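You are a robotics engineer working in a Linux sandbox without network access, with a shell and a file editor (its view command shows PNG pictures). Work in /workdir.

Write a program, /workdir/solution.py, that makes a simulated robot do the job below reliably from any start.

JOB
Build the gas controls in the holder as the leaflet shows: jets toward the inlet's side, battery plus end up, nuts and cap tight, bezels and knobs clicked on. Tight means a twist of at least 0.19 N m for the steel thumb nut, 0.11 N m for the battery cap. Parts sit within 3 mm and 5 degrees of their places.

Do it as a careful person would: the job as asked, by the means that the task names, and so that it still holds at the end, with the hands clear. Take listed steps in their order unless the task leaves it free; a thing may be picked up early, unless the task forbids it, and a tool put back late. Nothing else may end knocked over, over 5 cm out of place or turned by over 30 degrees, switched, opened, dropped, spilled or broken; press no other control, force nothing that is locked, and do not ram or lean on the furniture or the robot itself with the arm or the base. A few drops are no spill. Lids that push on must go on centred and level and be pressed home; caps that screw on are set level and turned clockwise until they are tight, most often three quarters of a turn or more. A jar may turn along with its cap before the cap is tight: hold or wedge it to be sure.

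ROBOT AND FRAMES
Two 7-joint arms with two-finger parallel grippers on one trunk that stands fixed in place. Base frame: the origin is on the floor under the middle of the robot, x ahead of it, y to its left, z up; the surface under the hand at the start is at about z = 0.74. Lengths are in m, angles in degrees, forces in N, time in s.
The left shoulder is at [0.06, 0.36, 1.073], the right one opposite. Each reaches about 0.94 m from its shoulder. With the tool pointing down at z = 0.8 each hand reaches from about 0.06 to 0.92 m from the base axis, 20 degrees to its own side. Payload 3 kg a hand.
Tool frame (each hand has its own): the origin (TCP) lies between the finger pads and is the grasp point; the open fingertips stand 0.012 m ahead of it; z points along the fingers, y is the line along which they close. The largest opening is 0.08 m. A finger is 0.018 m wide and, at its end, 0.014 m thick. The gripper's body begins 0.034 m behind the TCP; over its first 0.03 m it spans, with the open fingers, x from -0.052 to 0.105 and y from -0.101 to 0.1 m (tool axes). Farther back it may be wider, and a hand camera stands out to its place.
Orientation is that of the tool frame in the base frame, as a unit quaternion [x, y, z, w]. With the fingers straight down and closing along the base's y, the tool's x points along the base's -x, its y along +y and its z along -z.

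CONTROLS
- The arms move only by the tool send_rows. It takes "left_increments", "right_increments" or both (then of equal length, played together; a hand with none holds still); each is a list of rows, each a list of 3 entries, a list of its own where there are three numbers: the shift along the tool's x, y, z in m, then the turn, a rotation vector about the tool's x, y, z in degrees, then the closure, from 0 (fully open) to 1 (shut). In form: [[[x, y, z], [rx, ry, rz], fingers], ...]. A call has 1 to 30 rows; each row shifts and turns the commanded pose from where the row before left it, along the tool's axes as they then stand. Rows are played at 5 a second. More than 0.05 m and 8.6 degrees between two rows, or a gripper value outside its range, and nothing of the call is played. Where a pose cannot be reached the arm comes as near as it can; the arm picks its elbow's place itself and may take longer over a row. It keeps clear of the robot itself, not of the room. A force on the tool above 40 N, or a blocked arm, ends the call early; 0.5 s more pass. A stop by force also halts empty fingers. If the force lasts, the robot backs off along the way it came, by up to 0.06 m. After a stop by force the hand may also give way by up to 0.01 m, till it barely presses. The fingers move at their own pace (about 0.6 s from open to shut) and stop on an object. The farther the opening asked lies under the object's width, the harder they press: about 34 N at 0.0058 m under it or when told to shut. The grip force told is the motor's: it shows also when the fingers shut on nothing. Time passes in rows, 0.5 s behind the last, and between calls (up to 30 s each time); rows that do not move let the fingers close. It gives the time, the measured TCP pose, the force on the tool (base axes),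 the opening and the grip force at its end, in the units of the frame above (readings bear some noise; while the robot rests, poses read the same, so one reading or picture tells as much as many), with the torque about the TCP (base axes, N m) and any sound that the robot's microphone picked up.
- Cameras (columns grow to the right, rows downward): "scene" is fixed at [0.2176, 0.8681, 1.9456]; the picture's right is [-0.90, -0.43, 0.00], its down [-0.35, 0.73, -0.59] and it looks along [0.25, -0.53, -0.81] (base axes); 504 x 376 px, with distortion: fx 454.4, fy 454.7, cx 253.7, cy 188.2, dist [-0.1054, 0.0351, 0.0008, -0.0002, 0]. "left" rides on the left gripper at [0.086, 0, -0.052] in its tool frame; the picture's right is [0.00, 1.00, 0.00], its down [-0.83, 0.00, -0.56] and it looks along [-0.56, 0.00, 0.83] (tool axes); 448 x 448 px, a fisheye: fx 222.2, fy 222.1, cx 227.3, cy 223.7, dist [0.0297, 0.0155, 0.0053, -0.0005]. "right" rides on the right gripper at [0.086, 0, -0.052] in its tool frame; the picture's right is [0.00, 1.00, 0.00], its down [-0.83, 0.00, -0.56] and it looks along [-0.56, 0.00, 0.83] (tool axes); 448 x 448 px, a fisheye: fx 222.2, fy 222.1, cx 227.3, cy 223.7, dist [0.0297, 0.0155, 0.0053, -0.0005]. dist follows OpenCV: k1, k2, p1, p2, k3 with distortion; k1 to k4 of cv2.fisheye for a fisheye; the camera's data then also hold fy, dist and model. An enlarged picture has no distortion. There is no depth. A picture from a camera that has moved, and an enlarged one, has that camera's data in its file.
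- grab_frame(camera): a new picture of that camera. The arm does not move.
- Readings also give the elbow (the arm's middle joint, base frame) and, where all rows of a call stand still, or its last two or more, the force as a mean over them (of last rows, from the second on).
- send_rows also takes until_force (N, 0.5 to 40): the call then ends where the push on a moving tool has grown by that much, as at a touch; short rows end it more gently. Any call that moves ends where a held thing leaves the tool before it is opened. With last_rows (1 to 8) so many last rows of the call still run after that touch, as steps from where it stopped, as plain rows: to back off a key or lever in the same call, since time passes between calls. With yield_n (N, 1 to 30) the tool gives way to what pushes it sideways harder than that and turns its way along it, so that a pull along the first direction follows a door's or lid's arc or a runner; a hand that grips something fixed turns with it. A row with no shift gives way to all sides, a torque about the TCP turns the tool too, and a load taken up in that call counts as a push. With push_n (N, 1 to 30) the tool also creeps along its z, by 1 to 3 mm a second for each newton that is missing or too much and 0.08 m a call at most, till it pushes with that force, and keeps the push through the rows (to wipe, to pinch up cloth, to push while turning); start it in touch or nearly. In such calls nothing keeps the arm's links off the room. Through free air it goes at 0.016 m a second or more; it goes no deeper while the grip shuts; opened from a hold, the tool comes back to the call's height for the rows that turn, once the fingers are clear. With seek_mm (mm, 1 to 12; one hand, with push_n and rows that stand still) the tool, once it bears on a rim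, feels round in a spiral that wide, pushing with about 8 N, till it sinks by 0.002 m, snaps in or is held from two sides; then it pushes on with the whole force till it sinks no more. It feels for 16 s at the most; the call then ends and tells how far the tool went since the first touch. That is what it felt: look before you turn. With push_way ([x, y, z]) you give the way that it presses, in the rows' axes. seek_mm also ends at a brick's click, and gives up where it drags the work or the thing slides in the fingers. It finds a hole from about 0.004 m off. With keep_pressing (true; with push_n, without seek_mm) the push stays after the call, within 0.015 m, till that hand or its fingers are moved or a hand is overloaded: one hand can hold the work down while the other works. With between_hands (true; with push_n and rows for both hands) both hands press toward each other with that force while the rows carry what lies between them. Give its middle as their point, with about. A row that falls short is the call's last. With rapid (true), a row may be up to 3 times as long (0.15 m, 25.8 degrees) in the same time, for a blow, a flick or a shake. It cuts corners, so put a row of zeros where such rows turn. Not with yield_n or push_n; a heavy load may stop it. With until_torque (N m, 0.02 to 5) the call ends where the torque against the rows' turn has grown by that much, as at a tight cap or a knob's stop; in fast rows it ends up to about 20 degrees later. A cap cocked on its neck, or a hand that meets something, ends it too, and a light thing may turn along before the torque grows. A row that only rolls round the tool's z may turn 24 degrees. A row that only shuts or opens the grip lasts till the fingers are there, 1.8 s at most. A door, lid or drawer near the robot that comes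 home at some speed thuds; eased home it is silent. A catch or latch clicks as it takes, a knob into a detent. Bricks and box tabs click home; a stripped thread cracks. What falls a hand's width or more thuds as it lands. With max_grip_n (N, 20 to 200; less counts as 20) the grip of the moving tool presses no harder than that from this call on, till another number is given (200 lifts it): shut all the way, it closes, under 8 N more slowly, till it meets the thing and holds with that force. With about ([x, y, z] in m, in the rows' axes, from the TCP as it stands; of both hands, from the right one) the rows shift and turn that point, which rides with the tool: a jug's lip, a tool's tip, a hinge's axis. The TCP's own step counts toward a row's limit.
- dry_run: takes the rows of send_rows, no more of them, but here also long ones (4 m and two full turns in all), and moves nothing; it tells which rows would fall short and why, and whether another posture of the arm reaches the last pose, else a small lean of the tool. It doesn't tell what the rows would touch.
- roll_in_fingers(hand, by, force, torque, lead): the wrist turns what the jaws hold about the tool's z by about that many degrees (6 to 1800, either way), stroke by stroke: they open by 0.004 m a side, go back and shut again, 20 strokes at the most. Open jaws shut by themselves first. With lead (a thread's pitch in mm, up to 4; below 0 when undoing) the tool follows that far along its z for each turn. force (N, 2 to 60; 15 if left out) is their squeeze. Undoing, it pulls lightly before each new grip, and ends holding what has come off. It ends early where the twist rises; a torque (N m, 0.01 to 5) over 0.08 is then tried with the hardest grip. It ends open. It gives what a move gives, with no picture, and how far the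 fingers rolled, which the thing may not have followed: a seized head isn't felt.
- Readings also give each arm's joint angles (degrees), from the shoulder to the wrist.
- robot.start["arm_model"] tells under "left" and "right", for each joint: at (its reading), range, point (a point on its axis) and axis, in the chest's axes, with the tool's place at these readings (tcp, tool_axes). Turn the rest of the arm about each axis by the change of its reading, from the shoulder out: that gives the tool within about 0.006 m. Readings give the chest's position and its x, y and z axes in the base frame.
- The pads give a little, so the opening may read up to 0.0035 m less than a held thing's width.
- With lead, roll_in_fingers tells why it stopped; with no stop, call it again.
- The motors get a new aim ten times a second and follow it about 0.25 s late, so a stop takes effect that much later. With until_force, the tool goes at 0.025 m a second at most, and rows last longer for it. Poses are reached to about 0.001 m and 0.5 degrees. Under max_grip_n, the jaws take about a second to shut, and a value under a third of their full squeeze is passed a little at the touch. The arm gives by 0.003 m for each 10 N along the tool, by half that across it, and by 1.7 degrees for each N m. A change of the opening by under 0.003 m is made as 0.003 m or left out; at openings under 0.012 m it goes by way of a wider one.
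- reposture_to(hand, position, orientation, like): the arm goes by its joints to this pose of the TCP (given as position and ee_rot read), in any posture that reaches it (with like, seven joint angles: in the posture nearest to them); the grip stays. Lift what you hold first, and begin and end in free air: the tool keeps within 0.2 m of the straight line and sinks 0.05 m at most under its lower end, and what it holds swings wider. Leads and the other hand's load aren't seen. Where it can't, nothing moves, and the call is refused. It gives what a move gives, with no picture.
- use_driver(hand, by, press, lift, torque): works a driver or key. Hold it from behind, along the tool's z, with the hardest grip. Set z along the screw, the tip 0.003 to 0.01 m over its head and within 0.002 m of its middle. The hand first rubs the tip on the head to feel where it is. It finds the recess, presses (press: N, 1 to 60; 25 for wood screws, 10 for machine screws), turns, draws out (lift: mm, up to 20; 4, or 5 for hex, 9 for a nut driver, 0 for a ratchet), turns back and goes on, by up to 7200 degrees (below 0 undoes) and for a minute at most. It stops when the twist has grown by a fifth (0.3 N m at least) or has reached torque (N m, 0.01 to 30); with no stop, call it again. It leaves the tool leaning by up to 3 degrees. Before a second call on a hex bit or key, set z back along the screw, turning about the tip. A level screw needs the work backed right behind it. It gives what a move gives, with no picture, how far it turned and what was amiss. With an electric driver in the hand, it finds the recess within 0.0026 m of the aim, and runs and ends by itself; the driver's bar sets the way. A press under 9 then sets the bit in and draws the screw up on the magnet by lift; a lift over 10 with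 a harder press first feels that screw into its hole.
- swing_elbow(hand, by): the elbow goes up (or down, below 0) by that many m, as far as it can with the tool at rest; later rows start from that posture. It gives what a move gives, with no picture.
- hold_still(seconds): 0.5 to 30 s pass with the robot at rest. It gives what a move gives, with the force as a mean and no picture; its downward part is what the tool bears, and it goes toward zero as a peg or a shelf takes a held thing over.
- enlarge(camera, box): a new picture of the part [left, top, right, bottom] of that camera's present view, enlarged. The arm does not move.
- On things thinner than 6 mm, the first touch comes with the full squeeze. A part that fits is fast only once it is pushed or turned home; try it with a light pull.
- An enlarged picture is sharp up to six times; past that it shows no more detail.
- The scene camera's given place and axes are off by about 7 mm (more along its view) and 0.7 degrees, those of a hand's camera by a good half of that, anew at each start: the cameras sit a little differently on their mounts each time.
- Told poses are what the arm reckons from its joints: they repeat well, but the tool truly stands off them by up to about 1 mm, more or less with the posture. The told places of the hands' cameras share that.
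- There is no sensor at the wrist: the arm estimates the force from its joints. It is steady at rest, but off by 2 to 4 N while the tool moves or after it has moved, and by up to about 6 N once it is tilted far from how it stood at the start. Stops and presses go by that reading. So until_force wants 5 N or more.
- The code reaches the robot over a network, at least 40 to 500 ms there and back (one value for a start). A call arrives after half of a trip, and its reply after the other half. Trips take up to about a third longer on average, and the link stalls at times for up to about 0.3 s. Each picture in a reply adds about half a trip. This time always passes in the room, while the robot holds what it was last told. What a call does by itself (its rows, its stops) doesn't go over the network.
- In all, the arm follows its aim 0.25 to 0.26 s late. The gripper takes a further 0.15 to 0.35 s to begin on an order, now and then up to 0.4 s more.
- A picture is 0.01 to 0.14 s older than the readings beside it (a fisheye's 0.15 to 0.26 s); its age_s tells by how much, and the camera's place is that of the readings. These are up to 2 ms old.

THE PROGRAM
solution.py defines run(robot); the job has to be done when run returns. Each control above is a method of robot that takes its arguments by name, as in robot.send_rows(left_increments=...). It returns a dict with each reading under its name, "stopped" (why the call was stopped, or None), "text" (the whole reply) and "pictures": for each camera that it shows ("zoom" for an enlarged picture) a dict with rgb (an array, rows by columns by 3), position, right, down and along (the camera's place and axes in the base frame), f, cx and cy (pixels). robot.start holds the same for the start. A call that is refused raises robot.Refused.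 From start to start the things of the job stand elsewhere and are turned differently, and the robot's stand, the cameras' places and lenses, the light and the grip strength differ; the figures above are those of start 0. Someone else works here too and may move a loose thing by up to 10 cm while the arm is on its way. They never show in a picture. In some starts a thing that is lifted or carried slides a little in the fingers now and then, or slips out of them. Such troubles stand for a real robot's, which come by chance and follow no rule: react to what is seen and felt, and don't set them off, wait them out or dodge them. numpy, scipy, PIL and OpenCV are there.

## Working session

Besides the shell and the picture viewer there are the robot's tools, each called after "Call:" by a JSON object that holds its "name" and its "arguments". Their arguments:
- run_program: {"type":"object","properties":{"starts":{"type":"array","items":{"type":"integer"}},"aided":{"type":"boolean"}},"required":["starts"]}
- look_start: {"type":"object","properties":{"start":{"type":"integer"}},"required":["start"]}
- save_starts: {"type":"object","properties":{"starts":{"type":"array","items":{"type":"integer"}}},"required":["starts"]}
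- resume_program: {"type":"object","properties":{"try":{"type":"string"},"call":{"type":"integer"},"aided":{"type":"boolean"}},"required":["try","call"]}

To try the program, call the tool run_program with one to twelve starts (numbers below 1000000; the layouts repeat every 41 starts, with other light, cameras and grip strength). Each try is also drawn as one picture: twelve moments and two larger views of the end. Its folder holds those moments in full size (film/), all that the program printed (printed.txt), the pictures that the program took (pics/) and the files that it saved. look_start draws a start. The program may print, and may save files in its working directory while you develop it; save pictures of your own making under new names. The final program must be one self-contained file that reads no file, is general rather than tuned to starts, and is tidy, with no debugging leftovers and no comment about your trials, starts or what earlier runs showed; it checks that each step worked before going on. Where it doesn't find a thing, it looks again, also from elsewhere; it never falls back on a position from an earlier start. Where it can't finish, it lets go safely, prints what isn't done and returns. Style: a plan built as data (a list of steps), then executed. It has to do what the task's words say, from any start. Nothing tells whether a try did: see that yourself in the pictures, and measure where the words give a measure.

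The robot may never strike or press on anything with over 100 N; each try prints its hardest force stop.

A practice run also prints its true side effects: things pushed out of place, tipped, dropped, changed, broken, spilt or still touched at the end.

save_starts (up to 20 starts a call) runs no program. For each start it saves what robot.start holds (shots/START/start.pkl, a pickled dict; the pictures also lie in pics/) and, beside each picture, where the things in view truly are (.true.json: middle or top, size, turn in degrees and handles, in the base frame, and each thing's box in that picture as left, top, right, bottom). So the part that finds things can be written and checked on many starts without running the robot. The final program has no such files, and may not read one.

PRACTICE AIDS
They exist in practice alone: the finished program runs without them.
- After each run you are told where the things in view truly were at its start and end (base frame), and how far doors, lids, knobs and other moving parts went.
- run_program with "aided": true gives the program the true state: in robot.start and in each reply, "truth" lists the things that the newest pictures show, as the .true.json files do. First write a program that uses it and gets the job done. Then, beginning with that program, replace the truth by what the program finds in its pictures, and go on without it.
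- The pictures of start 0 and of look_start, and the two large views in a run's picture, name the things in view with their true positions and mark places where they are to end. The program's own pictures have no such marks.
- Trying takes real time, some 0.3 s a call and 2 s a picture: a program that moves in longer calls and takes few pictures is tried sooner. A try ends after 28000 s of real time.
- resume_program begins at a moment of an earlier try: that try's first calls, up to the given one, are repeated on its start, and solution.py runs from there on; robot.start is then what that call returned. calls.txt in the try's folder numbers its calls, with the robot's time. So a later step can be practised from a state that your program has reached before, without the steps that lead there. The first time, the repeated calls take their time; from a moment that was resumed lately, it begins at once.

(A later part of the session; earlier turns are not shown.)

```bash
cd /workdir; cat src/50_planning.py
```

```text
# ---------------------------------------------------------------- planning grasps and ways

BACK_OFF = 0.045
MOST_LEAN = 56
LEAST_ROOM = 1.2 * MM
PULL = 0.045


def clearance(points, things, most=0.02):
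    """About how far the points keep from the table and the things."""
    least = min(most, points[:, 2].min() - TABLE)
    low, high = points.min(0), points.max(0)
    for thing in things:
        shape, middle = thing.shape, thing.middle
        if np.linalg.norm(middle - np.clip(middle, low, high)) < shape.radius + most:
            local = apply(inverse(thing.at), points)
            near = ((local > shape.low - most) & (local < shape.high + most)).all(1)
            if near.any():
                least = min(least, shape.depth(local[near]).min())
    return least


def hand_points(tool, opening):
    return np.vstack([apply(at, shape.skin) for shape, at in [*gripper(tool, opening), (WRIST, tool)]])


def over_table(tools, opening):
    """How high the hand's lowest corner is over the table, at one pose or many."""
    corners = np.vstack([PALM.corners, WRIST.corners, *((FINGER.corners + (0, opening / 2, 0)) * (1, s, 1) for s in (1, -1))])
    return (tools[..., 2, :3] @ corners.T).min(-1) + tools[..., 2, 3] - TABLE


@dataclass(eq=False)
class Hold:
    """A way to hold a thing: the tool's pose in the thing's frame, and how far it slants off the thing's axis."""
    thing: Thing
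    tool: np.ndarray
    width: float
    slant: float = 0.0
    cost: float = 0.0
    opening: float = OPEN

    def __post_init__(self):
        self.as_taken = self.tool

    def carried(self, tool):
        """The thing as it is when the tool is at this pose."""
        return Thing(self.thing.kind, tool @ inverse(self.tool))

    def fits(self, gap):
        """Whether shut jaws that stand this far apart have the thing between them."""
        return -4.5 * MM < gap - self.width < 1.5 * MM


def holds(thing, slants, endwise=False):
    """All ways to hold a thing from above with one of these slants, and if asked endwise too."""
    level = heading(thing.at[2, :2]) if thing.tilt > 5 else 0.0
    found = []
    for grip in [grip for grip in thing.kind.grips if endwise or not grip.endwise]:
        angles = np.array(list(product(grip.turns or level + np.arange(0, 360, 15), (90, -90) if grip.endwise else slants)))
        tools = np.tile(shift(grip.x * MM, 0, grip.z * MM), (len(angles), 1, 1))
        tools[:, :3, :3] = Rotation.from_euler("ZY", angles, degrees=True).as_matrix()
        tools = tools @ DOWN @ turn("z", 90 * grip.endwise)
        _, rolls, rises = (thing.at @ tools)[:, 2, :3].T
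        leans, rooms = np.degrees(np.arccos(np.clip(-rises, -1, 1))), over_table(thing.at @ tools, grip.width * MM + 0.007)
        for i in np.flatnonzero((leans < MOST_LEAN) & (np.abs(rolls) < 0.45)):
            slant, cost = angles[i, 1], grip.cost + leans[i] / 25 + abs(rolls[i]) * 6
            out = unit(thing.at[2, :3] - tools[i, :3, 1] * rolls[i]) if slant else UP
            found += [Hold(thing, pose(out * higher * MM) @ tools[i], grip.width * MM, slant, cost + extra)
                      for higher, extra in ((0, 0), (3, 0.3), (5.5, 0.8), (8, 2), (10, 4))
                      if rooms[i] + higher * MM * (thing.at[2, :3] @ out) > LEAST_ROOM]
    return found


def crowding(room):
    """The cost of working with little room."""
    return np.inf if room < LEAST_ROOM else max(0.0, 3.5 - room / MM) ** 2 / 2 + max(0.0, 8 - room / MM) / 8


def way_is_clear(tool, opening, things, rises=()):
    """Whether the hand can back off from a pose along its own axis, and go up from it by the rises."""
    poses = [tool @ shift(0, 0, -back) for back in (0.015, 0.03, BACK_OFF)] + [shift(0, 0, rise) @ tool for rise in rises]
    return clearance(np.vstack([hand_points(t, opening) for t in poses]), things, 2 * MM) > MM


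def hand_cost(arm, tool, opening, things):
    """The cost of having the hand at a pose, by its room there, by how freely the arm moves, and by mishaps."""
    cost = crowding(clearance(hand_points(tool, opening), things, 8 * MM))
    if cost == np.inf:
        return cost
    q, reached = arm.kinematics.solve([tool, tool @ shift(0, 0, -BACK_OFF), shift(0, 0, 0.045) @ tool, shift(0, 0, 0.11) @ tool])
    mishaps = sum(distance(tool, other) < 0.015 and angle_apart(tool, other) < 12 for other in arm.mishaps)
    if (mishaps > 3 or not reached[:3].all() or arm.kinematics.wrist_room(q[:2], things) < 6 * MM
            or not way_is_clear(tool, opening, things, (0.02, 0.04))):
        return np.inf
    strain = max(0.0, np.degrees(abs(q[0, 4])) - 60) + 2 * max(0.0, 25 - np.degrees(np.abs(arm.kinematics.limits[6] - q[0, 6]).min()))
    return cost + 3 * mishaps ** 2 + 3 * (not reached[3]) + strain / 20


def pick_cost(arm, hold, things):
    """The cost of taking a thing this way; sets the opening to come with."""
    own = hand_points(hold.tool, hold.width)
    own = own[(np.linalg.norm(own - hold.thing.shape.middle, axis=1) < hold.thing.shape.radius)]
    if hold.thing.shape.depth(own).min(initial=0) < -0.3 * MM:
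        return np.inf
    tool, costs = hold.thing.at @ hold.tool, {}
    for spare, extra in ((0.014, 0.0), (0.007, 1.0)):
        opening = min(hold.width + spare, OPEN)
        costs[opening] = extra + hand_cost(arm, tool, opening, things)
        if costs[opening] <= 1.0:
            break
    hold.opening = min(costs, key=costs.get)
    return costs[hold.opening] if way_is_clear(tool, hold.opening, [hold.thing]) else np.inf


@dataclass
class Transfer:
    """An arm takes a thing with a hold, and brings the tool to a pose."""
    arm: Arm
    hold: Hold
    tool: np.ndarray
    cost: float


def cheapest(transfers, things, place_cost):
    """The best of the transfers once the room at both ends is counted in, or None."""
    best, picks = None, {}
    for transfer in sorted(transfers, key=lambda t: t.cost):
        if best and transfer.cost > best.cost - 0.5:
            break
        if transfer.hold not in picks:
            picks[transfer.hold] = pick_cost(transfer.arm, transfer.hold, things)
        transfer.cost += picks[transfer.hold]
        if transfer.cost < (best.cost if best else np.inf):
            transfer.cost += place_cost(transfer)
            if transfer.cost < (best.cost if best else np.inf):
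                best = transfer
    return best


def reachable_holds(arm, thing, slants, endwise=False):
    in_range = np.linalg.norm((thing.middle - arm.kinematics.shoulder)[:2]) < 0.9 + thing.shape.radius
    found = holds(thing, slants, endwise) if in_range else []
    if not found:
        return []
    return [hold for hold, reached in zip(found, arm.reaches([thing.at @ hold.tool for hold in found])) if reached]


def facing_cost(arm, tool):
    """The cost of a tool turned far from the way that the arm points."""
    return abs(wrap(heading(tool[:3, 1]) - 90 - heading(tool[:3, 3] - arm.kinematics.shoulder))) / 180


def plan_fitting(arm, thing, step, target, things):
    """A transfer that takes a thing straight to its place, or None."""
    transfers = []
    for hold in reachable_holds(arm, thing, step.slants):
        tools = [target @ hold.tool] if thing.kind.keyed else [
            target @ turn("z", spin - heading(hold.tool[:3, 1]) + 90) @ hold.tool for spin in step.spins]
        cost = hold.cost + facing_cost(arm, thing.at @ hold.tool)
        transfers += [Transfer(arm, hold, tool, cost + facing_cost(arm, tool)) for tool in tools]
    reached = arm.reaches([transfer.tool for transfer in transfers]) if transfers else []
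    return cheapest([transfer for transfer, ok in zip(transfers, reached) if ok], things,
                    lambda t: hand_cost(arm, shift(0, 0, step.let_go * MM) @ t.tool, t.hold.width + 0.01, things))


def plan_dragging(arms, thing, spots, ways, things):
    """An arm, a pose of its shut fingertips just over one of the spots on a thing, and one of the ways to drag it, or None."""
    options = []
    for arm, (rank, spot), yaw, lean in product(arms, enumerate(spots), range(0, 360, 15), (0, -10, 10, -20, 20, -30, 30)):
        tool = pose(spot + 6 * MM * UP) @ turn("z", yaw) @ turn("y", lean) @ DOWN @ shift(np.sign(lean) * 9 * MM, 0, -0.012)
        options.append((rank + abs(lean) / 25 + facing_cost(arm, tool), arm, tool))
    for arm in arms:
        own = sorted((option for option in options if option[1] is arm), key=lambda option: option[0])
        for tool in [tool for (_, _, tool), reached in zip(own, arm.reaches([tool for _, _, tool in own])) if reached]:
            low = shift(0, 0, -5 * MM) @ tool
            if hand_cost(arm, tool, 0.0, [*things, thing]) < 5 and hand_cost(arm, low, 0.0, things) < 5:
                for way in ways:
                    if all(hand_cost(arm, pose(way * share) @ low, 0.0, things) < 5 for share in (0.5, 1)):
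                        return arm, tool, way
    return None


def spot_cost(spot, stretch, things):
    """The room round a spot on the table, and its cost, by that room and by how far an arm has to stretch to it."""
    room = min(other.shape.depth(apply(inverse(other.at), spot + np.outer((0.01, 0.03), UP))).min() for other in things)
    return room, max(0.0, 0.11 - room) * 40 + max(0.0, stretch - 0.62) * 15


def ways_out(arm, thing, things):
    """The best few ways in which a part on the table can slide to where it has more room, or is nearer to the arm."""
    def cost(way):
        spot = thing.middle * (1, 1, 0) + TABLE * UP + way
        return spot_cost(spot, np.linalg.norm((spot - arm.kinematics.shoulder)[:2]), things)[1] + max(0.0, 0.36 - spot[0]) * 50

    skin = thing.skin + 2 * MM * UP
    least = min(clearance(skin, things), 1.5 * MM) - MM
    ways = [apply(turn("z", yaw), (PULL, 0, 0)) for yaw in range(0, 360, 15)]
    ways = [way for way in ways if clearance(np.vstack([skin + way * share for share in np.linspace(0, 1, 7)]), things) > least]
    return sorted((way for way in ways if cost(way) < cost(0.0) - 0.3), key=cost)[:4]


def free_spots(arms, thing, holder, things):
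    """Places on the table to put a thing down, each with its cost: roomy ones that both hands reach come first."""
    spots = []
    for x, y in product(np.arange(-0.4, 0.41, 0.03), np.arange(-0.21, 0.2, 0.03)):
        spot = apply(holder, (x, y, 0))
        farthest = max(np.linalg.norm((spot - arm.kinematics.shoulder)[:2]) for arm in arms)
        if spot[0] > 0.33 and farthest < 0.76:
            room, cost = spot_cost(spot, farthest, things)
            if room > min(thing.shape.radius, 0.04) + 0.012:
                spots.append((cost, spot))
    chosen = []
    for cost, spot in sorted(spots, key=lambda s: s[0]):
        if all(np.linalg.norm(spot - other) > 0.05 for _, other in chosen):
            chosen.append((cost, spot))
    return chosen[:10]


def settings(arm, thing, tilt):
    """Transfers that leave a thing on the table with this tilt (None: as it is), so far on the base's axis."""
    slants = np.arange(-180, 180, 10.0 if thing.tilt < 10 or tilt is None else 5.0)
    if tilt is not None:
        slants = slants[np.abs(np.abs(slants) - tilt) < MOST_LEAN + thing.kind.askew]
    transfers = []
    for hold in reachable_holds(arm, thing, slants, tilt is None):
        if tilt is None:
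            tools = [(0.0, thing.at @ hold.tool)]
        else:
            square = hold.slant - np.sign(hold.slant) * tilt
            tools = [(4 * share, turn("y", square - np.sign(square) * share * thing.kind.askew) @ DOWN)
                     for share in (0, 0.33, 0.67, 1) if share == 0 or abs(square) > 25]
        cost, corners = hold.cost + facing_cost(arm, thing.at @ hold.tool), apply(inverse(hold.tool), thing.shape.corners)
        for extra, tool in tools:
            lean = angle_between(tool[:3, 2], -UP)
            tool[:3, 3] = *-tool[:2, :3] @ corners.mean(0), TABLE - (corners @ tool[2, :3]).min()
            room = over_table(tool, hold.width + 0.01)
            if lean < MOST_LEAN and room > LEAST_ROOM:
                transfers.append(Transfer(arm, hold, tool, cost + lean / 25 + extra))
                if room > 4 * MM:
                    break
    return transfers


def plan_setting_down(arms, thing, tilt, holder, things, useful, around=None):
    """A transfer that leaves a thing with this tilt (None: as it is) at a free spot where it is useful, or None.

    around lists the things that are in the way where it is taken, if these are not all.
    """
    spots, verdicts = free_spots(arms, thing, holder, things), {}

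    def is_useful(body):
        way = body.at[:3, 2] if abs(body.tilt - 90) < 45 else body.at[:3, 0] * thing.kind.keyed
        key = (*body.middle[:2].round(2), round(heading(way) / 30))
        if key not in verdicts:
            verdicts[key] = useful(body)
        return verdicts[key]

    def place(transfer):
        arm, hold = transfer.arm, transfer.hold
        options = [(cost, pose(spot * (1, 1, 0)) @ turn("z", spin) @ transfer.tool)
                   for cost, spot in spots for spin in range(0, 360, 30)]
        reached = arm.reaches([tool for _, tool in options])
        options = [(cost + facing_cost(arm, tool), tool) for (cost, tool), ok in zip(options, reached) if ok]
        for cost, tool in sorted(options, key=lambda option: option[0])[:40]:
            body = hold.carried(tool)
            if clearance(body.skin + 0.01 * UP, things) > 8 * MM:
                cost += hand_cost(arm, tool, hold.width + 0.01, things)
                if cost < np.inf and is_useful(settled(body)):
                    transfer.tool = tool
                    return cost
        return np.inf

    return cheapest([t for arm in arms if spots for t in settings(arm, thing, tilt)], around or things, place)


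def can_set(arms, thing, tilt, things, most=3.0):
    """Whether a thing can be taken, at no more than this cost, in a way that allows to leave it with this tilt."""
    return any(pick_cost(arm, transfer.hold, things) < most
               for arm in arms for transfer in sorted(settings(arm, thing, tilt), key=lambda t: t.cost)[:400])


def settled(thing):
    """A thing that was let go a little askew, as it comes to rest on the table."""
    axis = thing.at[:3, 2]
    rest = UP * np.sign(axis[2]) if abs(axis[2]) > 0.7 else unit(axis * (1, 1, 0))
    pivot = thing.corners[thing.corners[:, 2].argmin()]
    at = about(pivot, swing(axis, rest)) @ thing.at
    return Thing(thing.kind, shift(0, 0, TABLE - apply(at, thing.shape.corners)[:, 2].min()) @ at)


def crowders(transfer, things):
    """The loose things that leave the hand too little room at either end of a transfer."""
    hold = transfer.hold
    points = np.vstack([hand_points(tool @ shift(0, 0, -back), hold.opening)
                        for tool in (hold.thing.at @ hold.tool, transfer.tool) for back in (0, 0.02, BACK_OFF)])
    points = points[points[:, 2] > TABLE + 5 * MM]
    return [thing for thing in things if thing.loose and clearance(points, [thing]) < 4 * MM]


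def lies_under(thing, part):
    """Whether a thing is on or right beside the patch that a part is to cover."""
    local = apply(inverse(part.at), thing.skin)[:, :2]
    return ((local > part.shape.low[:2] - 0.012) & (local < part.shape.high[:2] + 0.012)).all(1).any()


def room_along(arm, poses, things):
    """The least room that the hand and its load have at these poses."""
    opening, least = max(arm.gap, arm.opening), 0.02
    for tool in poses:
        points = hand_points(tool, opening)
        if arm.held:
            points = np.vstack([points, apply(arm.held.carried(tool).at, arm.held.thing.shape.skin)])
        least = min(least, clearance(points, things))
    return least


def headroom(arm, tool):
    """How high the hand and its load are over the table."""
    load = arm.held.carried(tool).corners[:, 2].min() - TABLE if arm.held else np.inf
    return min(over_table(tool, OPEN), load)


def eased(arm, tool, share):
    """A pose moved by a share of the way to where the arm is neither stretched nor folded."""
    out = (tool[:3, 3] - arm.kinematics.shoulder) * (1, 1, 0)
    by = unit(out) * np.clip(np.linalg.norm(out), 0.45, 0.62) - out
    by[0] = max(by[0], 0.45 - tool[0, 3])
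    return pose(share * by) @ tool


def routes(arm, start, goal):
    """Ways to a goal, as lists of poses to pass: the straight one if it is short, then ever higher and wider ones."""
    if distance(start, goal) < 0.16 and angle_apart(start, goal) < 17:
        yield [goal]
    for height in (0.1, 0.14, 0.17, 0.22, 0.28):
        a, b = (shift(0, 0, max(0.0, height - headroom(arm, t))) @ t for t in (start, goal))
        yield [a, b, goal]
        for share in (0.3, 1.0):
            easy_a, easy_b = eased(arm, a, share), eased(arm, b, share)
            yield [easy_a, easy_b, goal]
            yield [a, pose(easy_b[:3, 3], a[:3, :3]), easy_b, goal]
            yield [a, easy_a, pose(easy_a[:3, 3], b[:3, :3]), b, goal]
            yield [a, easy_a, easy_b, b, goal]
        yield [a, upright(eased(arm, a, 1.0)), upright(eased(arm, b, 1.0)), b, goal]


def plan_route(arm, goal, things):
    """The first of the routes that is in reach and has room: little at its ends, if need be, and more between them."""
    ends = [(end, room_along(arm, [end], things) - 2 * MM) for end in (arm.aim, goal)]
    lead = 2 if arm.reaches([arm.aim])[0] else 10
    asides = [shift(x, y, 0.015) @ arm.aim for x, y in ((-0.03, 0), (0.03, 0), (0, 0.03), (0, -0.03))]
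    for route in chain(routes(arm, arm.aim, goal), ([aside, *rest] for aside in asides for rest in routes(arm, aside, goal))):
        poses = arm.path(route, 0.02, 5)
        q, reached = arm.kinematics.solve(poses)
        if reached[min(lead, len(poses) - 1):].all() and arm.kinematics.wrist_room(q, things) > 2 * MM:
            wanted = [min(0.012, *(room + max(0.0, distance(tool, end) - 0.05) / 5 for end, room in ends)) for tool in poses]
            if all(room_along(arm, [tool], things) > least for tool, least in zip(poses, wanted)):
                return route
    raise Blocked(f"no clear way for the {arm.hand} hand")


def sight(point, offset, yaw, lean):
    """The tool's pose that puts its camera at an offset from a point."""
    attitude = turn("z", yaw) @ turn("y", lean) @ DOWN
    return pose(point + offset - apply(attitude, CAMERA[:3, 3])) @ attitude


def vantages(arm, point, height, things, first=(-0.05, 0.0)):
    """Poses from which the camera sees a point well: one near the offset first, then each well apart from the others."""
    options = []
    for x, y, yaw, lean in product(np.arange(-1.2, 0.4, 0.2), np.arange(-0.8, 0.9, 0.2), (-45, 0, 45), (-25, 0, 20)):
        offset = np.array([x, y, 1.0]) * height
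        tool = sight(point, offset, yaw, lean)
        aside = angle_between((tool @ CAMERA)[:3, 2], -offset)
        if aside < 24:
            options.append((tool, offset[:2], aside / 600 + abs(yaw) / 2000 + abs(lean) / 2000))
    options = [option for option, reached in zip(options, arm.reaches([tool for tool, _, _ in options])) if reached]
    used = []

    def cost(option):
        _, offset, extra = option
        if not used:
            return extra + np.linalg.norm(offset - first)
        return extra + 0.4 * np.linalg.norm(offset) - min(np.linalg.norm(offset - used, axis=1).min(), 0.6 * height)

    while True:
        best = next((option for option in sorted(options, key=cost) if room_along(arm, option[:1], things) > 0.015), None)
        if not best:
            raise Blocked(f"the {arm.hand} hand finds no place to look from")
        used.append(best[1])
        yield best[0]


def viewpoints(arm, tool, point, things):
    """Two poses from which to see a point that the tool is to work at: one well apart, one just short of the tool's."""
    near = tool @ shift(0, 0, -BACK_OFF)
    for offset in ((-0.08, 0, -0.11), (-0.04, 0.07, -0.1), (-0.04, -0.07, -0.1), (0, 0.08, -0.08), (0, -0.08, -0.08),
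                   (-0.04, 0, -0.13), (0.03, 0.09, -0.12), (0.03, -0.09, -0.12), (0, 0, -0.13), (0, 0, -0.09)):
        far = tool @ shift(*offset)
        if arm.reaches([far])[0] and room_along(arm, [far], things) > 0.012:
            return far, near
    return next(vantages(arm, point, 0.2, things)), near
```

```bash
cd /workdir; cat src/70_skills.py src/80_build.py
```

```text
# ---------------------------------------------------------------- handling loose things

class Handler(Bench):
    """Takes loose things, carries them and puts them down."""

    def __init__(self, robot):
        super().__init__(robot)
        self.tried = Counter()

    def views_from(self, arm, stops, point, half):
        views = []
        for stop in stops:
            self.travel(arm, stop)
            views.append(arm.look(point, half))
        return views

    def measure(self, arm, thing, tool, leaving=False):
        """Set a thing's pose right, on the way to the tool's pose or from it. Tells whether it was there."""
        point, others = thing.middle if thing.kind in SMALL_PARTS else tool[:3, 3], self.others(thing)
        stops = viewpoints(arm, tool, point, self.things)
        views = self.views_from(arm, stops[::-1] if leaving else stops, point, min(thing.shape.radius + 0.012, 0.13))
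        match = judge(thing.kind, refit(thing.shape, thing.at, views, blockers=others, widest=5)[0], views, others, WIDTHS[-1:])
        trace("measure", thing, match, views)
        still_there = fit(thing.shape, match.thing.at, views[-1:], WIDTHS[-1:], SHIFTS, others)[1] > 0.14
        found = still_there and match.support > 0.3 and match.support + match.likeness > 0.85
        if found:
            at = levelled(match.thing, views, others).at
            shows_spin = thing.kind.keyed and (thing.kind is not KNOB or thing.tilt < 60)
            thing.at = at if shows_spin else pose(at[:3, 3], (swing(thing.at[:3, 2], at[:3, 2]) @ thing.at)[:3, :3])
            thing.seen = True
        return found

    def lose(self, thing):
        """Take a thing off the list, and look for it round the place where it was."""
        self.things.remove(thing)
        if thing.kind in SMALL_PARTS:
            with suppress(Trouble):
                self.scan(thing.middle * (1, 1, 0) + TABLE * UP, 0.17, 0.014)
        self.search([thing.kind], rounds=1)

    def take(self, arm, hold):
        thing, planned = hold.thing, hold.thing.at @ hold.tool
        arm.opening = hold.opening
        with arm.working_at(planned):
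            found = self.measure(arm, thing, planned)
        if not found:
            self.lose(thing)
            raise Trouble(f"the {thing.kind.name} is not where it was")
        tool = thing.at @ hold.tool
        if (distance(tool, planned) > 8 * MM or angle_apart(tool, planned) > 15 or not arm.reaches([tool])[0]
                or clearance(hand_points(tool, hold.opening), self.others(thing)) < 0.2 * MM):
            arm.mishaps.append(planned)
            raise Trouble(f"the {thing.kind.name} has to be taken another way")
        try:
            arm.home_in(tool, tool[:3, 2])
        except Blocked:
            arm.mishaps.append(tool)
            self.let_go(arm, hold.opening)
            raise
        hold.tool = hold.tool @ pose(apply(inverse(tool), arm.measured[:3, 3]) * (1, 0, 1))
        trace("grasp", arm, tool)
        arm.set_opening(0.0)
        if not hold.fits(arm.gap):
            arm.mishaps.append(tool)
            self.let_go(arm, hold.opening)
            raise Trouble(f"the {thing.kind.name} was not gripped")
        arm.held, thing.seen = hold, False
        arm.move(shift(0, 0, 0.006) @ tool, shift(0, 0, 0.04) @ tool, step=0.006)
        if thing.kind not in SMALL_PARTS:
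            self.look_at_load(arm)

    def look_at_load(self, arm):
        """Find how the held thing sits in the fingers, in case it has slid or sags."""
        hold, small = arm.held, arm.held.thing.kind in SMALL_PARTS
        shape, expected = hold.thing.shape, hold.carried(arm.measured)
        if small:
            views = [arm.look(expected.middle, shape.radius + 0.008)]
        else:
            points = apply(expected.at, [(hold.tool[0, 3] + x, 0, 0.02) for x in (-0.13, -0.05, 0.045)])
            views = [arm.look(point, 0.05) for point in points if arm.faces(point)]
        tool = views[0].tool
        expected = hold.carried(tool)
        at, support = refit(shape, expected.at, views, (0, 1, 2, 4, 5) if small else EVERY_WAY, axes=tool[:3, :3], widest=8)
        trace("load", arm, views, at, support)
        if support < 0.35 or not hold.fits(arm.gap):
            raise Trouble(f"the {hold.thing.kind.name} is not in the fingers as it was")
        seen = Thing(hold.thing.kind, at)
        moved, ray = seen.middle - expected.middle, unit(expected.middle - views[0].eye)
        across = moved - ray * (moved @ ray)
        if small and np.linalg.norm(across) < 1.5 * MM and abs(moved @ ray) < 6 * MM and angle_between(at[:3, 2], expected.at[:3, 2]) < 3:
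            # One picture tells little of a small part's distance and tilt, so it only counts across the line of sight.
            at = pose(across) @ expected.at @ turn("z", heading((inverse(expected.at) @ at)[:3, 0]) * seen.kind.keyed)
        hold.tool = inverse(at) @ tool

    def let_go(self, arm, opening):
        arm.held = None
        arm.set_opening(min(opening, OPEN))
        arm.move(arm.aim @ shift(0, 0, -BACK_OFF), step=0.012)

    def put_down(self, arm, at, rest):
        """Lower the held thing to a pose and let it go, so that it comes to rest at another."""
        hold = arm.held
        self.travel(arm, shift(0, 0, 0.03) @ at @ hold.as_taken)
        with suppress(Trouble):
            self.look_at_load(arm)
            self.travel(arm, shift(0, 0, 0.012) @ at @ hold.tool)
        arm.press(hold.carried(arm.aim).middle[2] - Thing(hold.thing.kind, at).middle[2] + 0.006, 6)
        tool, hold.thing.at = arm.aim, rest
        self.let_go(arm, hold.width + 0.01)
        if not self.measure(arm, hold.thing, tool, leaving=True):
            self.lose(hold.thing)

    def relocate(self, thing, useful=lambda moved: True, depth=0):
        """Make one move toward having a thing upright at a free spot where it is useful. Tells whether one was found."""
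        others = self.others(thing)

        def can_turn(most):
            return lambda moved: can_set(self.arms, moved, 90 * (moved.tilt > 135), others, most)

        goals = [(0, useful)] if thing.tilt < 135 else [(90, can_turn(1.5)), (90, can_turn(3))]
        goals += [(None, can_turn(1.5)), (None, can_turn(3))] * (thing.tilt > 60)
        for tilt, wanted in sorted(goals, key=lambda goal: self.tried[thing, goal[0]]):
            transfer = plan_setting_down(self.arms, thing, tilt, self.holder.at, others, wanted)
            if transfer:
                trace("relocate", transfer)
                self.tried[thing, tilt] += 1
                body = transfer.hold.carried(transfer.tool)
                self.take(transfer.arm, transfer.hold)
                with transfer.arm.working_at(transfer.tool):
                    self.put_down(transfer.arm, body.at, settled(body).at)
                return True
        for tilt, wanted in goals * (depth < 2):
            transfer = plan_setting_down(self.arms, thing, tilt, self.holder.at, others, wanted, self.fixed())
            if transfer and any(self.relocate(other, depth=depth + 1) for other in crowders(transfer, others)):
                return True
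        return depth == 0 and thing.kind in SMALL_PARTS and self.drag_clear(thing)

    def drag(self, thing, spots, ways):
        """Slide a thing along one of the ways, with shut fingertips on one of the spots. Tells whether that could be tried."""
        arms = sorted(self.arms, key=lambda arm: np.linalg.norm(spots[0] - arm.kinematics.shoulder))
        plan = ways and plan_dragging(arms, thing, spots, ways, self.others(thing))
        if not plan:
            return False
        (arm, tool, way), expected = plan, thing.middle
        trace("pull", thing.kind.name, tool[:3, 3], angle_between(tool[:3, 2], -UP), way)
        with arm.working_at(tool):
            arm.opening = OPEN / 2
            if self.measure(arm, thing, tool) and np.linalg.norm(thing.middle - expected) < 5 * MM:
                arm.set_opening(0.0)
                arm.home_in(tool, tool[:3, 2])
                arm.press(0.014, 6)
                arm.bear_down([pose(way * share) @ arm.aim for share in np.linspace(0, 1, 15)], 10)
                trace("say", arm, "pulled", tool)
                thing.at, thing.seen = pose(way) @ thing.at, False
                arm.move(shift(0, 0, 0.04) @ arm.aim, step=0.01)
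        self.lose(thing)
        return True

    def drag_clear(self, part):
        """Slide a small part that can't be taken to where it has more room. Tells whether that could be tried."""
        skin, ways = part.skin, ways_out(self.nearest_arm(part.middle), part, self.others(part))
        near = skin[np.linalg.norm((skin - part.middle)[:, :2], axis=1) < 0.014]
        on_table = skin[:, 2].min() < TABLE + 0.017 and len(near)
        return bool(on_table) and self.drag(part, [np.append(part.middle[:2], near[:, 2].max())], ways)

    def pull_nearer(self, strip):
        """Make one move toward having the strip nearer to the robot. Tells whether one was found."""
        way, near_side = np.array((-PULL, 0, 0)), -np.sign(strip.at[0, 1])
        spots = apply(strip.at, np.array([(x, 23 * near_side, 20.6) for x in (160, 70, 0, -70, -160)]) * MM)
        swept = np.vstack([strip.skin + way * share for share in np.linspace(0, 1, 4)])
        swept = swept[swept[:, 2] > TABLE + 8 * MM]
        gaps = {thing: clearance(swept, [thing], 0.06) for thing in self.others(strip) if thing.loose}
        if min(gaps.values(), default=1.0) > 6 * MM and self.drag(strip, spots, [way]):
            return True
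        return any(self.relocate(thing) for thing in sorted(gaps, key=gaps.get) if gaps[thing] < 0.05)

    def fixed(self):
        return [thing for thing in self.things if not thing.loose]

    def empty_hands(self):
        """After trouble: put back what a hand still holds, and look for what it has lost."""
        for arm in [arm for arm in self.arms if arm.held]:
            hold = arm.held
            arm.set_opening(0.0)
            if hold.fits(arm.gap):
                self.put_down(arm, hold.thing.at, hold.thing.at)
            else:
                hold.thing.at, arm.held = hold.carried(arm.measured).at, None
                self.lose(hold.thing)

    def withdraw(self):
        """Put down whatever is still held, and take both hands clear of the table."""
        with suppress(Trouble):
            self.empty_hands()
        for arm in self.arms:
            with suppress(Trouble):
                if arm.held:
                    arm.press(headroom(arm, arm.aim) + 0.005, 6, 4 * MM)
                    self.let_go(arm, arm.held.width + 0.01)
                arm.opening = OPEN
                self.travel(arm, arm.rest)


def trace(*_):
    pass


# ---------------------------------------------------------------- building

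@dataclass(frozen=True)
class Thread:
    """The twist to tighten with (N m), the lead to follow (mm), and about how far it turns till it is tight (degrees)."""
    torque: float
    lead: float
    turn: float


@dataclass(frozen=True)
class Step:
    """A part goes to a place (mm) on an earlier one.

    Heights are in mm above that place: the part may first meet something at entry, is in once it is under slack,
    and the hand needs room down to let_go. marks are the points to look at when aiming. A part that isn't keyed goes in
    with the tool turned by one of the spins.
    """
    name: str
    kind: Kind
    on: str
    place: tuple
    entry: float
    marks: tuple = ((0, 0, 0),)
    slack: float = 4.0
    let_go: float = 0.0
    thread: Thread = None
    clicks: bool = False
    spins: tuple = (0, 180)
    slants: tuple = (0,)


class Builder(Handler):
    """Carries out steps."""

    def __init__(self, robot):
        super().__init__(robot)
        self.built, self.step = {}, PLAN[0]

    def target(self, step):
        return self.built.get(step.on, self.holder).at @ pose(np.array(step.place) * MM)

    def spares(self, kind):
        return [thing for thing in self.things if thing.loose and thing.kind is kind]

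    def carry_out(self, step):
        """Work at a step till it is done, its part is not to be found, or the tries are used up. Tells whether it is done."""
        self.step = step
        for _ in range(TRIES):
            try:
                self.empty_hands()
                if not self.spares(step.kind):
                    self.search([step.kind])
                if not self.spares(step.kind):
                    print(f"{step.name}: no {step.kind.name} was found")
                    return False
                self.advance(step)
            except Trouble as trouble:
                print(f"{step.name}: {trouble}")
            if step.name in self.built:
                return True
            trace("mark", self)
        return False

    def advance(self, step):
        """Fit the step's part, or else make one move that brings that nearer."""
        spares, target = self.spares(step.kind), self.target(step)
        for thing in spares:
            if self.sits(step, thing):
                return self.finish(step, thing) if thing.seen else self.lose(thing)
        if step.kind in (MANIFOLD, STRIP) and any(self.relocate(thing) for thing in self.shut_in_later(step)):
            return

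        def fittings(thing, things):
            return filter(None, (plan_fitting(arm, thing, step, target, things) for arm in self.arms))

        best = min((transfer for thing in spares for transfer in fittings(thing, self.others(thing))),
                   key=lambda transfer: transfer.cost, default=None)
        for thing in self.others(best and best.hold.thing):
            if thing.loose and lies_under(thing, Thing(step.kind, target)) and self.relocate(thing):
                return
        if best:
            return self.fit_in(step, best)
        spares.sort(key=lambda thing: thing.tilt)
        for thing in spares:
            for transfer in fittings(thing, self.fixed()):
                if any(self.relocate(other) for other in crowders(transfer, self.others(thing))):
                    return
        if step.kind is STRIP and spares[0].at[0, 3] > 0.76 and self.pull_nearer(spares[0]):
            return
        if not any(self.relocate(thing, lambda moved: any(fittings(moved, self.others(thing)))) for thing in spares):
            for thing in spares:
                self.lose(thing)
            raise Trouble(f"no way to take a {step.kind.name} was found")

    def shut_in_later(self, step):
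        """The small parts near the holder that the work from this step on would leave no room to take."""
        future, in_the_way = {"holder": self.holder, **self.built}, {}
        for later in PLAN[PLAN.index(step):]:
            in_the_way[later.kind] = self.fixed() + list(future.values())
            future[later.name] = Thing(later.kind, future[later.on].at @ pose(np.array(later.place) * MM))
        for thing in [thing for kind in SMALL_PARTS for thing in self.spares(kind) if kind in in_the_way]:
            if HOLDER.shape.depth(apply(inverse(self.holder.at), thing.corners)).min() < 0.08:
                if not can_set(self.arms, thing, None if thing.tilt > 60 else 0, in_the_way[thing.kind]):
                    yield thing

    def aim_at(self, arm, step, tool):
        """Measure, with the hand that is to work there, the part that carries the step's part."""
        base, views = self.built.get(step.on, self.holder), []
        for mark in step.marks:
            point = apply(self.target(step), np.array(mark) * MM)
            stops = islice(vantages(arm, point, 0.19, self.things), 2) if mark[0] else viewpoints(arm, tool, point, self.things)
            views += self.views_from(arm, stops, point, 0.03)
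        at, support = refit(base.shape, base.at, views, (0, 1, 2, 5) if len(step.marks) > 1 else SHIFTS, self.others(base))
        trace("aim", step, base, at, support, views, self)
        if support < 0.25:
            self.scan(point * (1, 1, 0) + TABLE * UP, 0.12)
            raise Trouble(f"its place on the {base.kind.name} is not seen")
        base.at = at

    def fit_in(self, step, transfer):
        arm, hold, thing = transfer.arm, transfer.hold, transfer.hold.thing
        trace("fit", step, transfer)
        spin = inverse(self.target(step)) @ transfer.tool @ inverse(hold.tool)
        with arm.working_at(transfer.tool):
            self.aim_at(arm, step, shift(0, 0, min(step.entry, 15) * MM) @ transfer.tool)
        self.take(arm, hold)
        seat = self.target(step) @ spin
        arm.sounds = ""
        with arm.working_at(transfer.tool):
            if not any(self.insert(arm, step, seat) for _ in range(2)):
                raise Blocked("it does not go in")
        if step.thread:
            self.screw(arm, step.thread, seat)
            self.count_in(step, thing)
        thing.at = seat
        self.let_go(arm, hold.width + 0.01)
        if step.clicks and self.press_home(arm, thing):
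            self.count_in(step, thing)
        elif not step.thread and not self.measure(arm, thing, seat @ hold.tool, leaving=True):
            self.lose(thing)

    def sits(self, step, thing):
        """Whether a part that needs no screwing lies in its place, if not yet clicked home."""
        seat = Thing(thing.kind, self.target(step))
        off = thing.middle - seat.middle
        off[2] -= np.clip(off[2], 0, step.slack * MM * step.clicks)
        turned = angle_apart(thing.at, seat.at) if thing.kind.keyed else thing.tilt
        return not step.thread and np.linalg.norm(off) < 3 * MM and turned < 6

    def finish(self, step, thing):
        """Count a part that sits in its place as built in, once it is pressed home if it clicks."""
        seat = Thing(thing.kind, self.target(step))
        trace("placed", step, seat.at, thing)
        thing.at = pose(thing.middle - seat.middle) @ seat.at
        if step.clicks:
            arm = self.nearest_arm(thing.middle)
            overs = [pose(thing.middle + 0.06 * UP) @ turn("z", yaw) @ DOWN for yaw in (0, 90, -90)]
            self.travel(arm, min(overs, key=lambda tool: hand_cost(arm, shift(0, 0, -0.035) @ tool, 0.015, self.others(thing))))
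            self.press_home(arm, thing)
        self.count_in(step, thing)

    def count_in(self, step, thing):
        thing.loose = False
        self.built[step.name] = thing

    def lose(self, thing):
        """A part that is lost near its place may have fallen into it, so look there first."""
        step, others = self.step, self.others(thing)
        seat = Thing(step.kind, self.target(step))
        if thing.kind is step.kind and np.linalg.norm((thing.middle - seat.middle)[:2]) < 0.03:
            arm = self.nearest_arm(seat.middle)
            arm.opening = OPEN
            stops = islice(vantages(arm, seat.middle, 0.17, self.things), 2)
            views = self.views_from(arm, stops, seat.middle, min(seat.shape.radius + 0.015, 0.13))
            fits = [refit(seat.shape, shift(0, 0, height * MM) @ seat.at, views, blockers=others, widest=5)[0]
                    for height in {0, min(step.slack, 6), min(step.entry, 12)}]
            match = max((judge(step.kind, at, views, others, WIDTHS[-2:]) for at in fits), key=lambda m: m.support + m.likeness)
            trace("measure", thing, match, views)
            if match.support + match.likeness > 1.25:
                thing.at, thing.seen = match.thing.at, True
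                return
        super().lose(thing)

    def insert(self, arm, step, seat):
        """Lower the held part into its place, feeling for the hole if it stops on the rim. Tells whether it went in."""
        hold = arm.held

        def height():
            return (hold.carried(arm.measured).at[2, 3] - seat[2, 3]) / MM

        hovers = [shift(0, 0, (step.entry + above) * MM) @ seat @ hold.tool for above in range(26, 60, 4)]
        hover = next((tool for tool in hovers if room_along(arm, [tool], self.others(hold.thing)) > 0.01), hovers[-1])
        self.travel(arm, hover)
        self.look_at_load(arm)
        arm.home_in(shift(0, 0, (step.entry + 1.5) * MM) @ seat @ hold.tool, -UP)
        trace("say", arm, "entry", seat @ hold.tool)
        arm.press((height() + 5) * MM, 7)
        trace("say", arm, "press", seat @ hold.tool)
        felt = height() > step.slack and hold.fits(arm.gap) and arm.seek()
        trace("say", arm, f"seek {felt}", seat @ hold.tool) if "since" in arm.reply["text"] else None
        aside = np.linalg.norm((hold.carried(arm.measured).at - seat)[:2, 3])
        if height() < step.slack + 1.5 * felt and aside < 6 * MM and hold.fits(arm.gap):
            return True
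        arm.move(pose(UP * (hover - arm.aim)[2, 3]) @ arm.aim, step=4 * MM)
        return False

    def screw(self, arm, thread, seat):
        """Turn the held part till it is tight, also under a new grip. If it doesn't catch the thread, take it off again."""
        start, turned, tight = arm.aim, 0.0, 0
        grips = [pose((*start[:2, 3], seat[2, 3] + 14.5 * MM), start[:3, :3]) @ turn("z", by) for by in (0, 180)]
        grip = max(grips, key=arm.kinematics.room_to_screw)
        while tight < 2 and turned < 2 * thread.turn:
            arm.command("roll_in_fingers", by=900, force=60, torque=thread.torque, lead=thread.lead)
            trace("say", arm, "roll", seat, 80)
            tight = tight + 1 if "torque asked for" in (arm.reply["stopped"] or "") else 0
            turned += max(arm.reply.get("fingers rolled", 0.0), 50.0)
            if arm.gap < arm.held.width:
                break
            arm.opening = arm.held.width + 0.009
            arm.move(shift(0, 0, max(thread.turn - turned, 0) / 360 * thread.lead * MM) @ grip)
        if tight == 2 and turned > 0.7 * thread.turn:
            return
        for _ in range(4):
            arm.command("roll_in_fingers", by=-1440, force=30, lead=-thread.lead)
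            trace("say", arm, "undo", None, 80)
            if arm.reply["stopped"]:
                break
        arm.set_opening(0.0)
        arm.follow([shift(0, 0, height) @ arm.aim for height in np.arange(0.004, 0.03, 0.004)])
        arm.move(shift(0, 0, 0.03) @ start)
        raise Trouble("it does not screw on")

    def press_home(self, arm, thing):
        """Press on a part with the fingertips, harder each time, till it snaps. Tells whether it did."""
        top = apply(thing.at, (0, 0, thing.shape.high[2]))
        tool = upright(pose(top + 0.012 * UP, arm.aim[:3, :3]))
        arm.set_opening(0.015)
        arm.home_in(shift(0, 0, 0.007) @ tool, -UP)
        for force in (20, 28, 35):
            if "snap" not in arm.sounds:
                arm.press(0.022, force, MM)
                trace("say", arm, f"p{force}", tool)
        arm.move(shift(0, 0, 0.035) @ tool, step=0.012)
        return "snap" in arm.sounds


TRIES = 16
SLANTS = (-20, -10, 0, 10, 20)
ENDS = ((-160, 0, 15), (160, 0, 15))
PLAN = [
    Step("manifold", MANIFOLD, "holder", (0, 0, 27.4), entry=16, marks=ENDS, slants=SLANTS),
    *[Step(f"valve {n}", VALVE, "manifold", (x, 0, 20), entry=14) for n, x in enumerate(PORTS, 1)],
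    *[Step(f"spacer {n}", SPACER, "manifold", (x, 0, 20), entry=48, marks=((0, 0, 30),), spins=(0, 90, 180, 270))
      for n, x in enumerate(STUDS, 1)],
    Step("strip", STRIP, "manifold", (0, 0, 37.9), entry=12.5, marks=ENDS, slants=SLANTS),
    *[Step(f"nut {n}", NUT, "manifold", (x, 0, 58.5), entry=10, marks=((0, 0, 5),), slack=8.3, thread=Thread(0.26, 1.0, 2160))
      for n, x in enumerate(STUDS, 1)],
    Step("battery", BATTERY, "strip", (TUBE, 0, 5.2), entry=40, marks=((0, 0, 32),), slack=16, let_go=12),
    Step("cap", CAP, "strip", (TUBE, 0, 37.2), entry=9, slack=5.5, thread=Thread(0.2, 1.5, 700)),
    *[Step(f"bezel {n}", BEZEL, "strip", (x, 0, 16.1), entry=5, marks=((0, 0, 5),), slack=2.8, let_go=2, clicks=True)
      for n, x in enumerate(PORTS, 1)],
    *[Step(f"knob {n}", KNOB, f"valve {n}", (0, 0, 49.5), entry=13.5, marks=((0, 0, 6),), slack=6, let_go=1.5, clicks=True)
      for n in (1, 2, 3)],
]


def run(robot):
    builder = Builder(robot)
    if any(builder.survey() for _ in range(3)):
        for step in PLAN:
            if not builder.carry_out(step):
                break
    builder.withdraw()
    undone = [step.name for step in PLAN if step.name not in builder.built]
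    print("Not done: " + ", ".join(undone) if undone else "The gas controls are built.")
```

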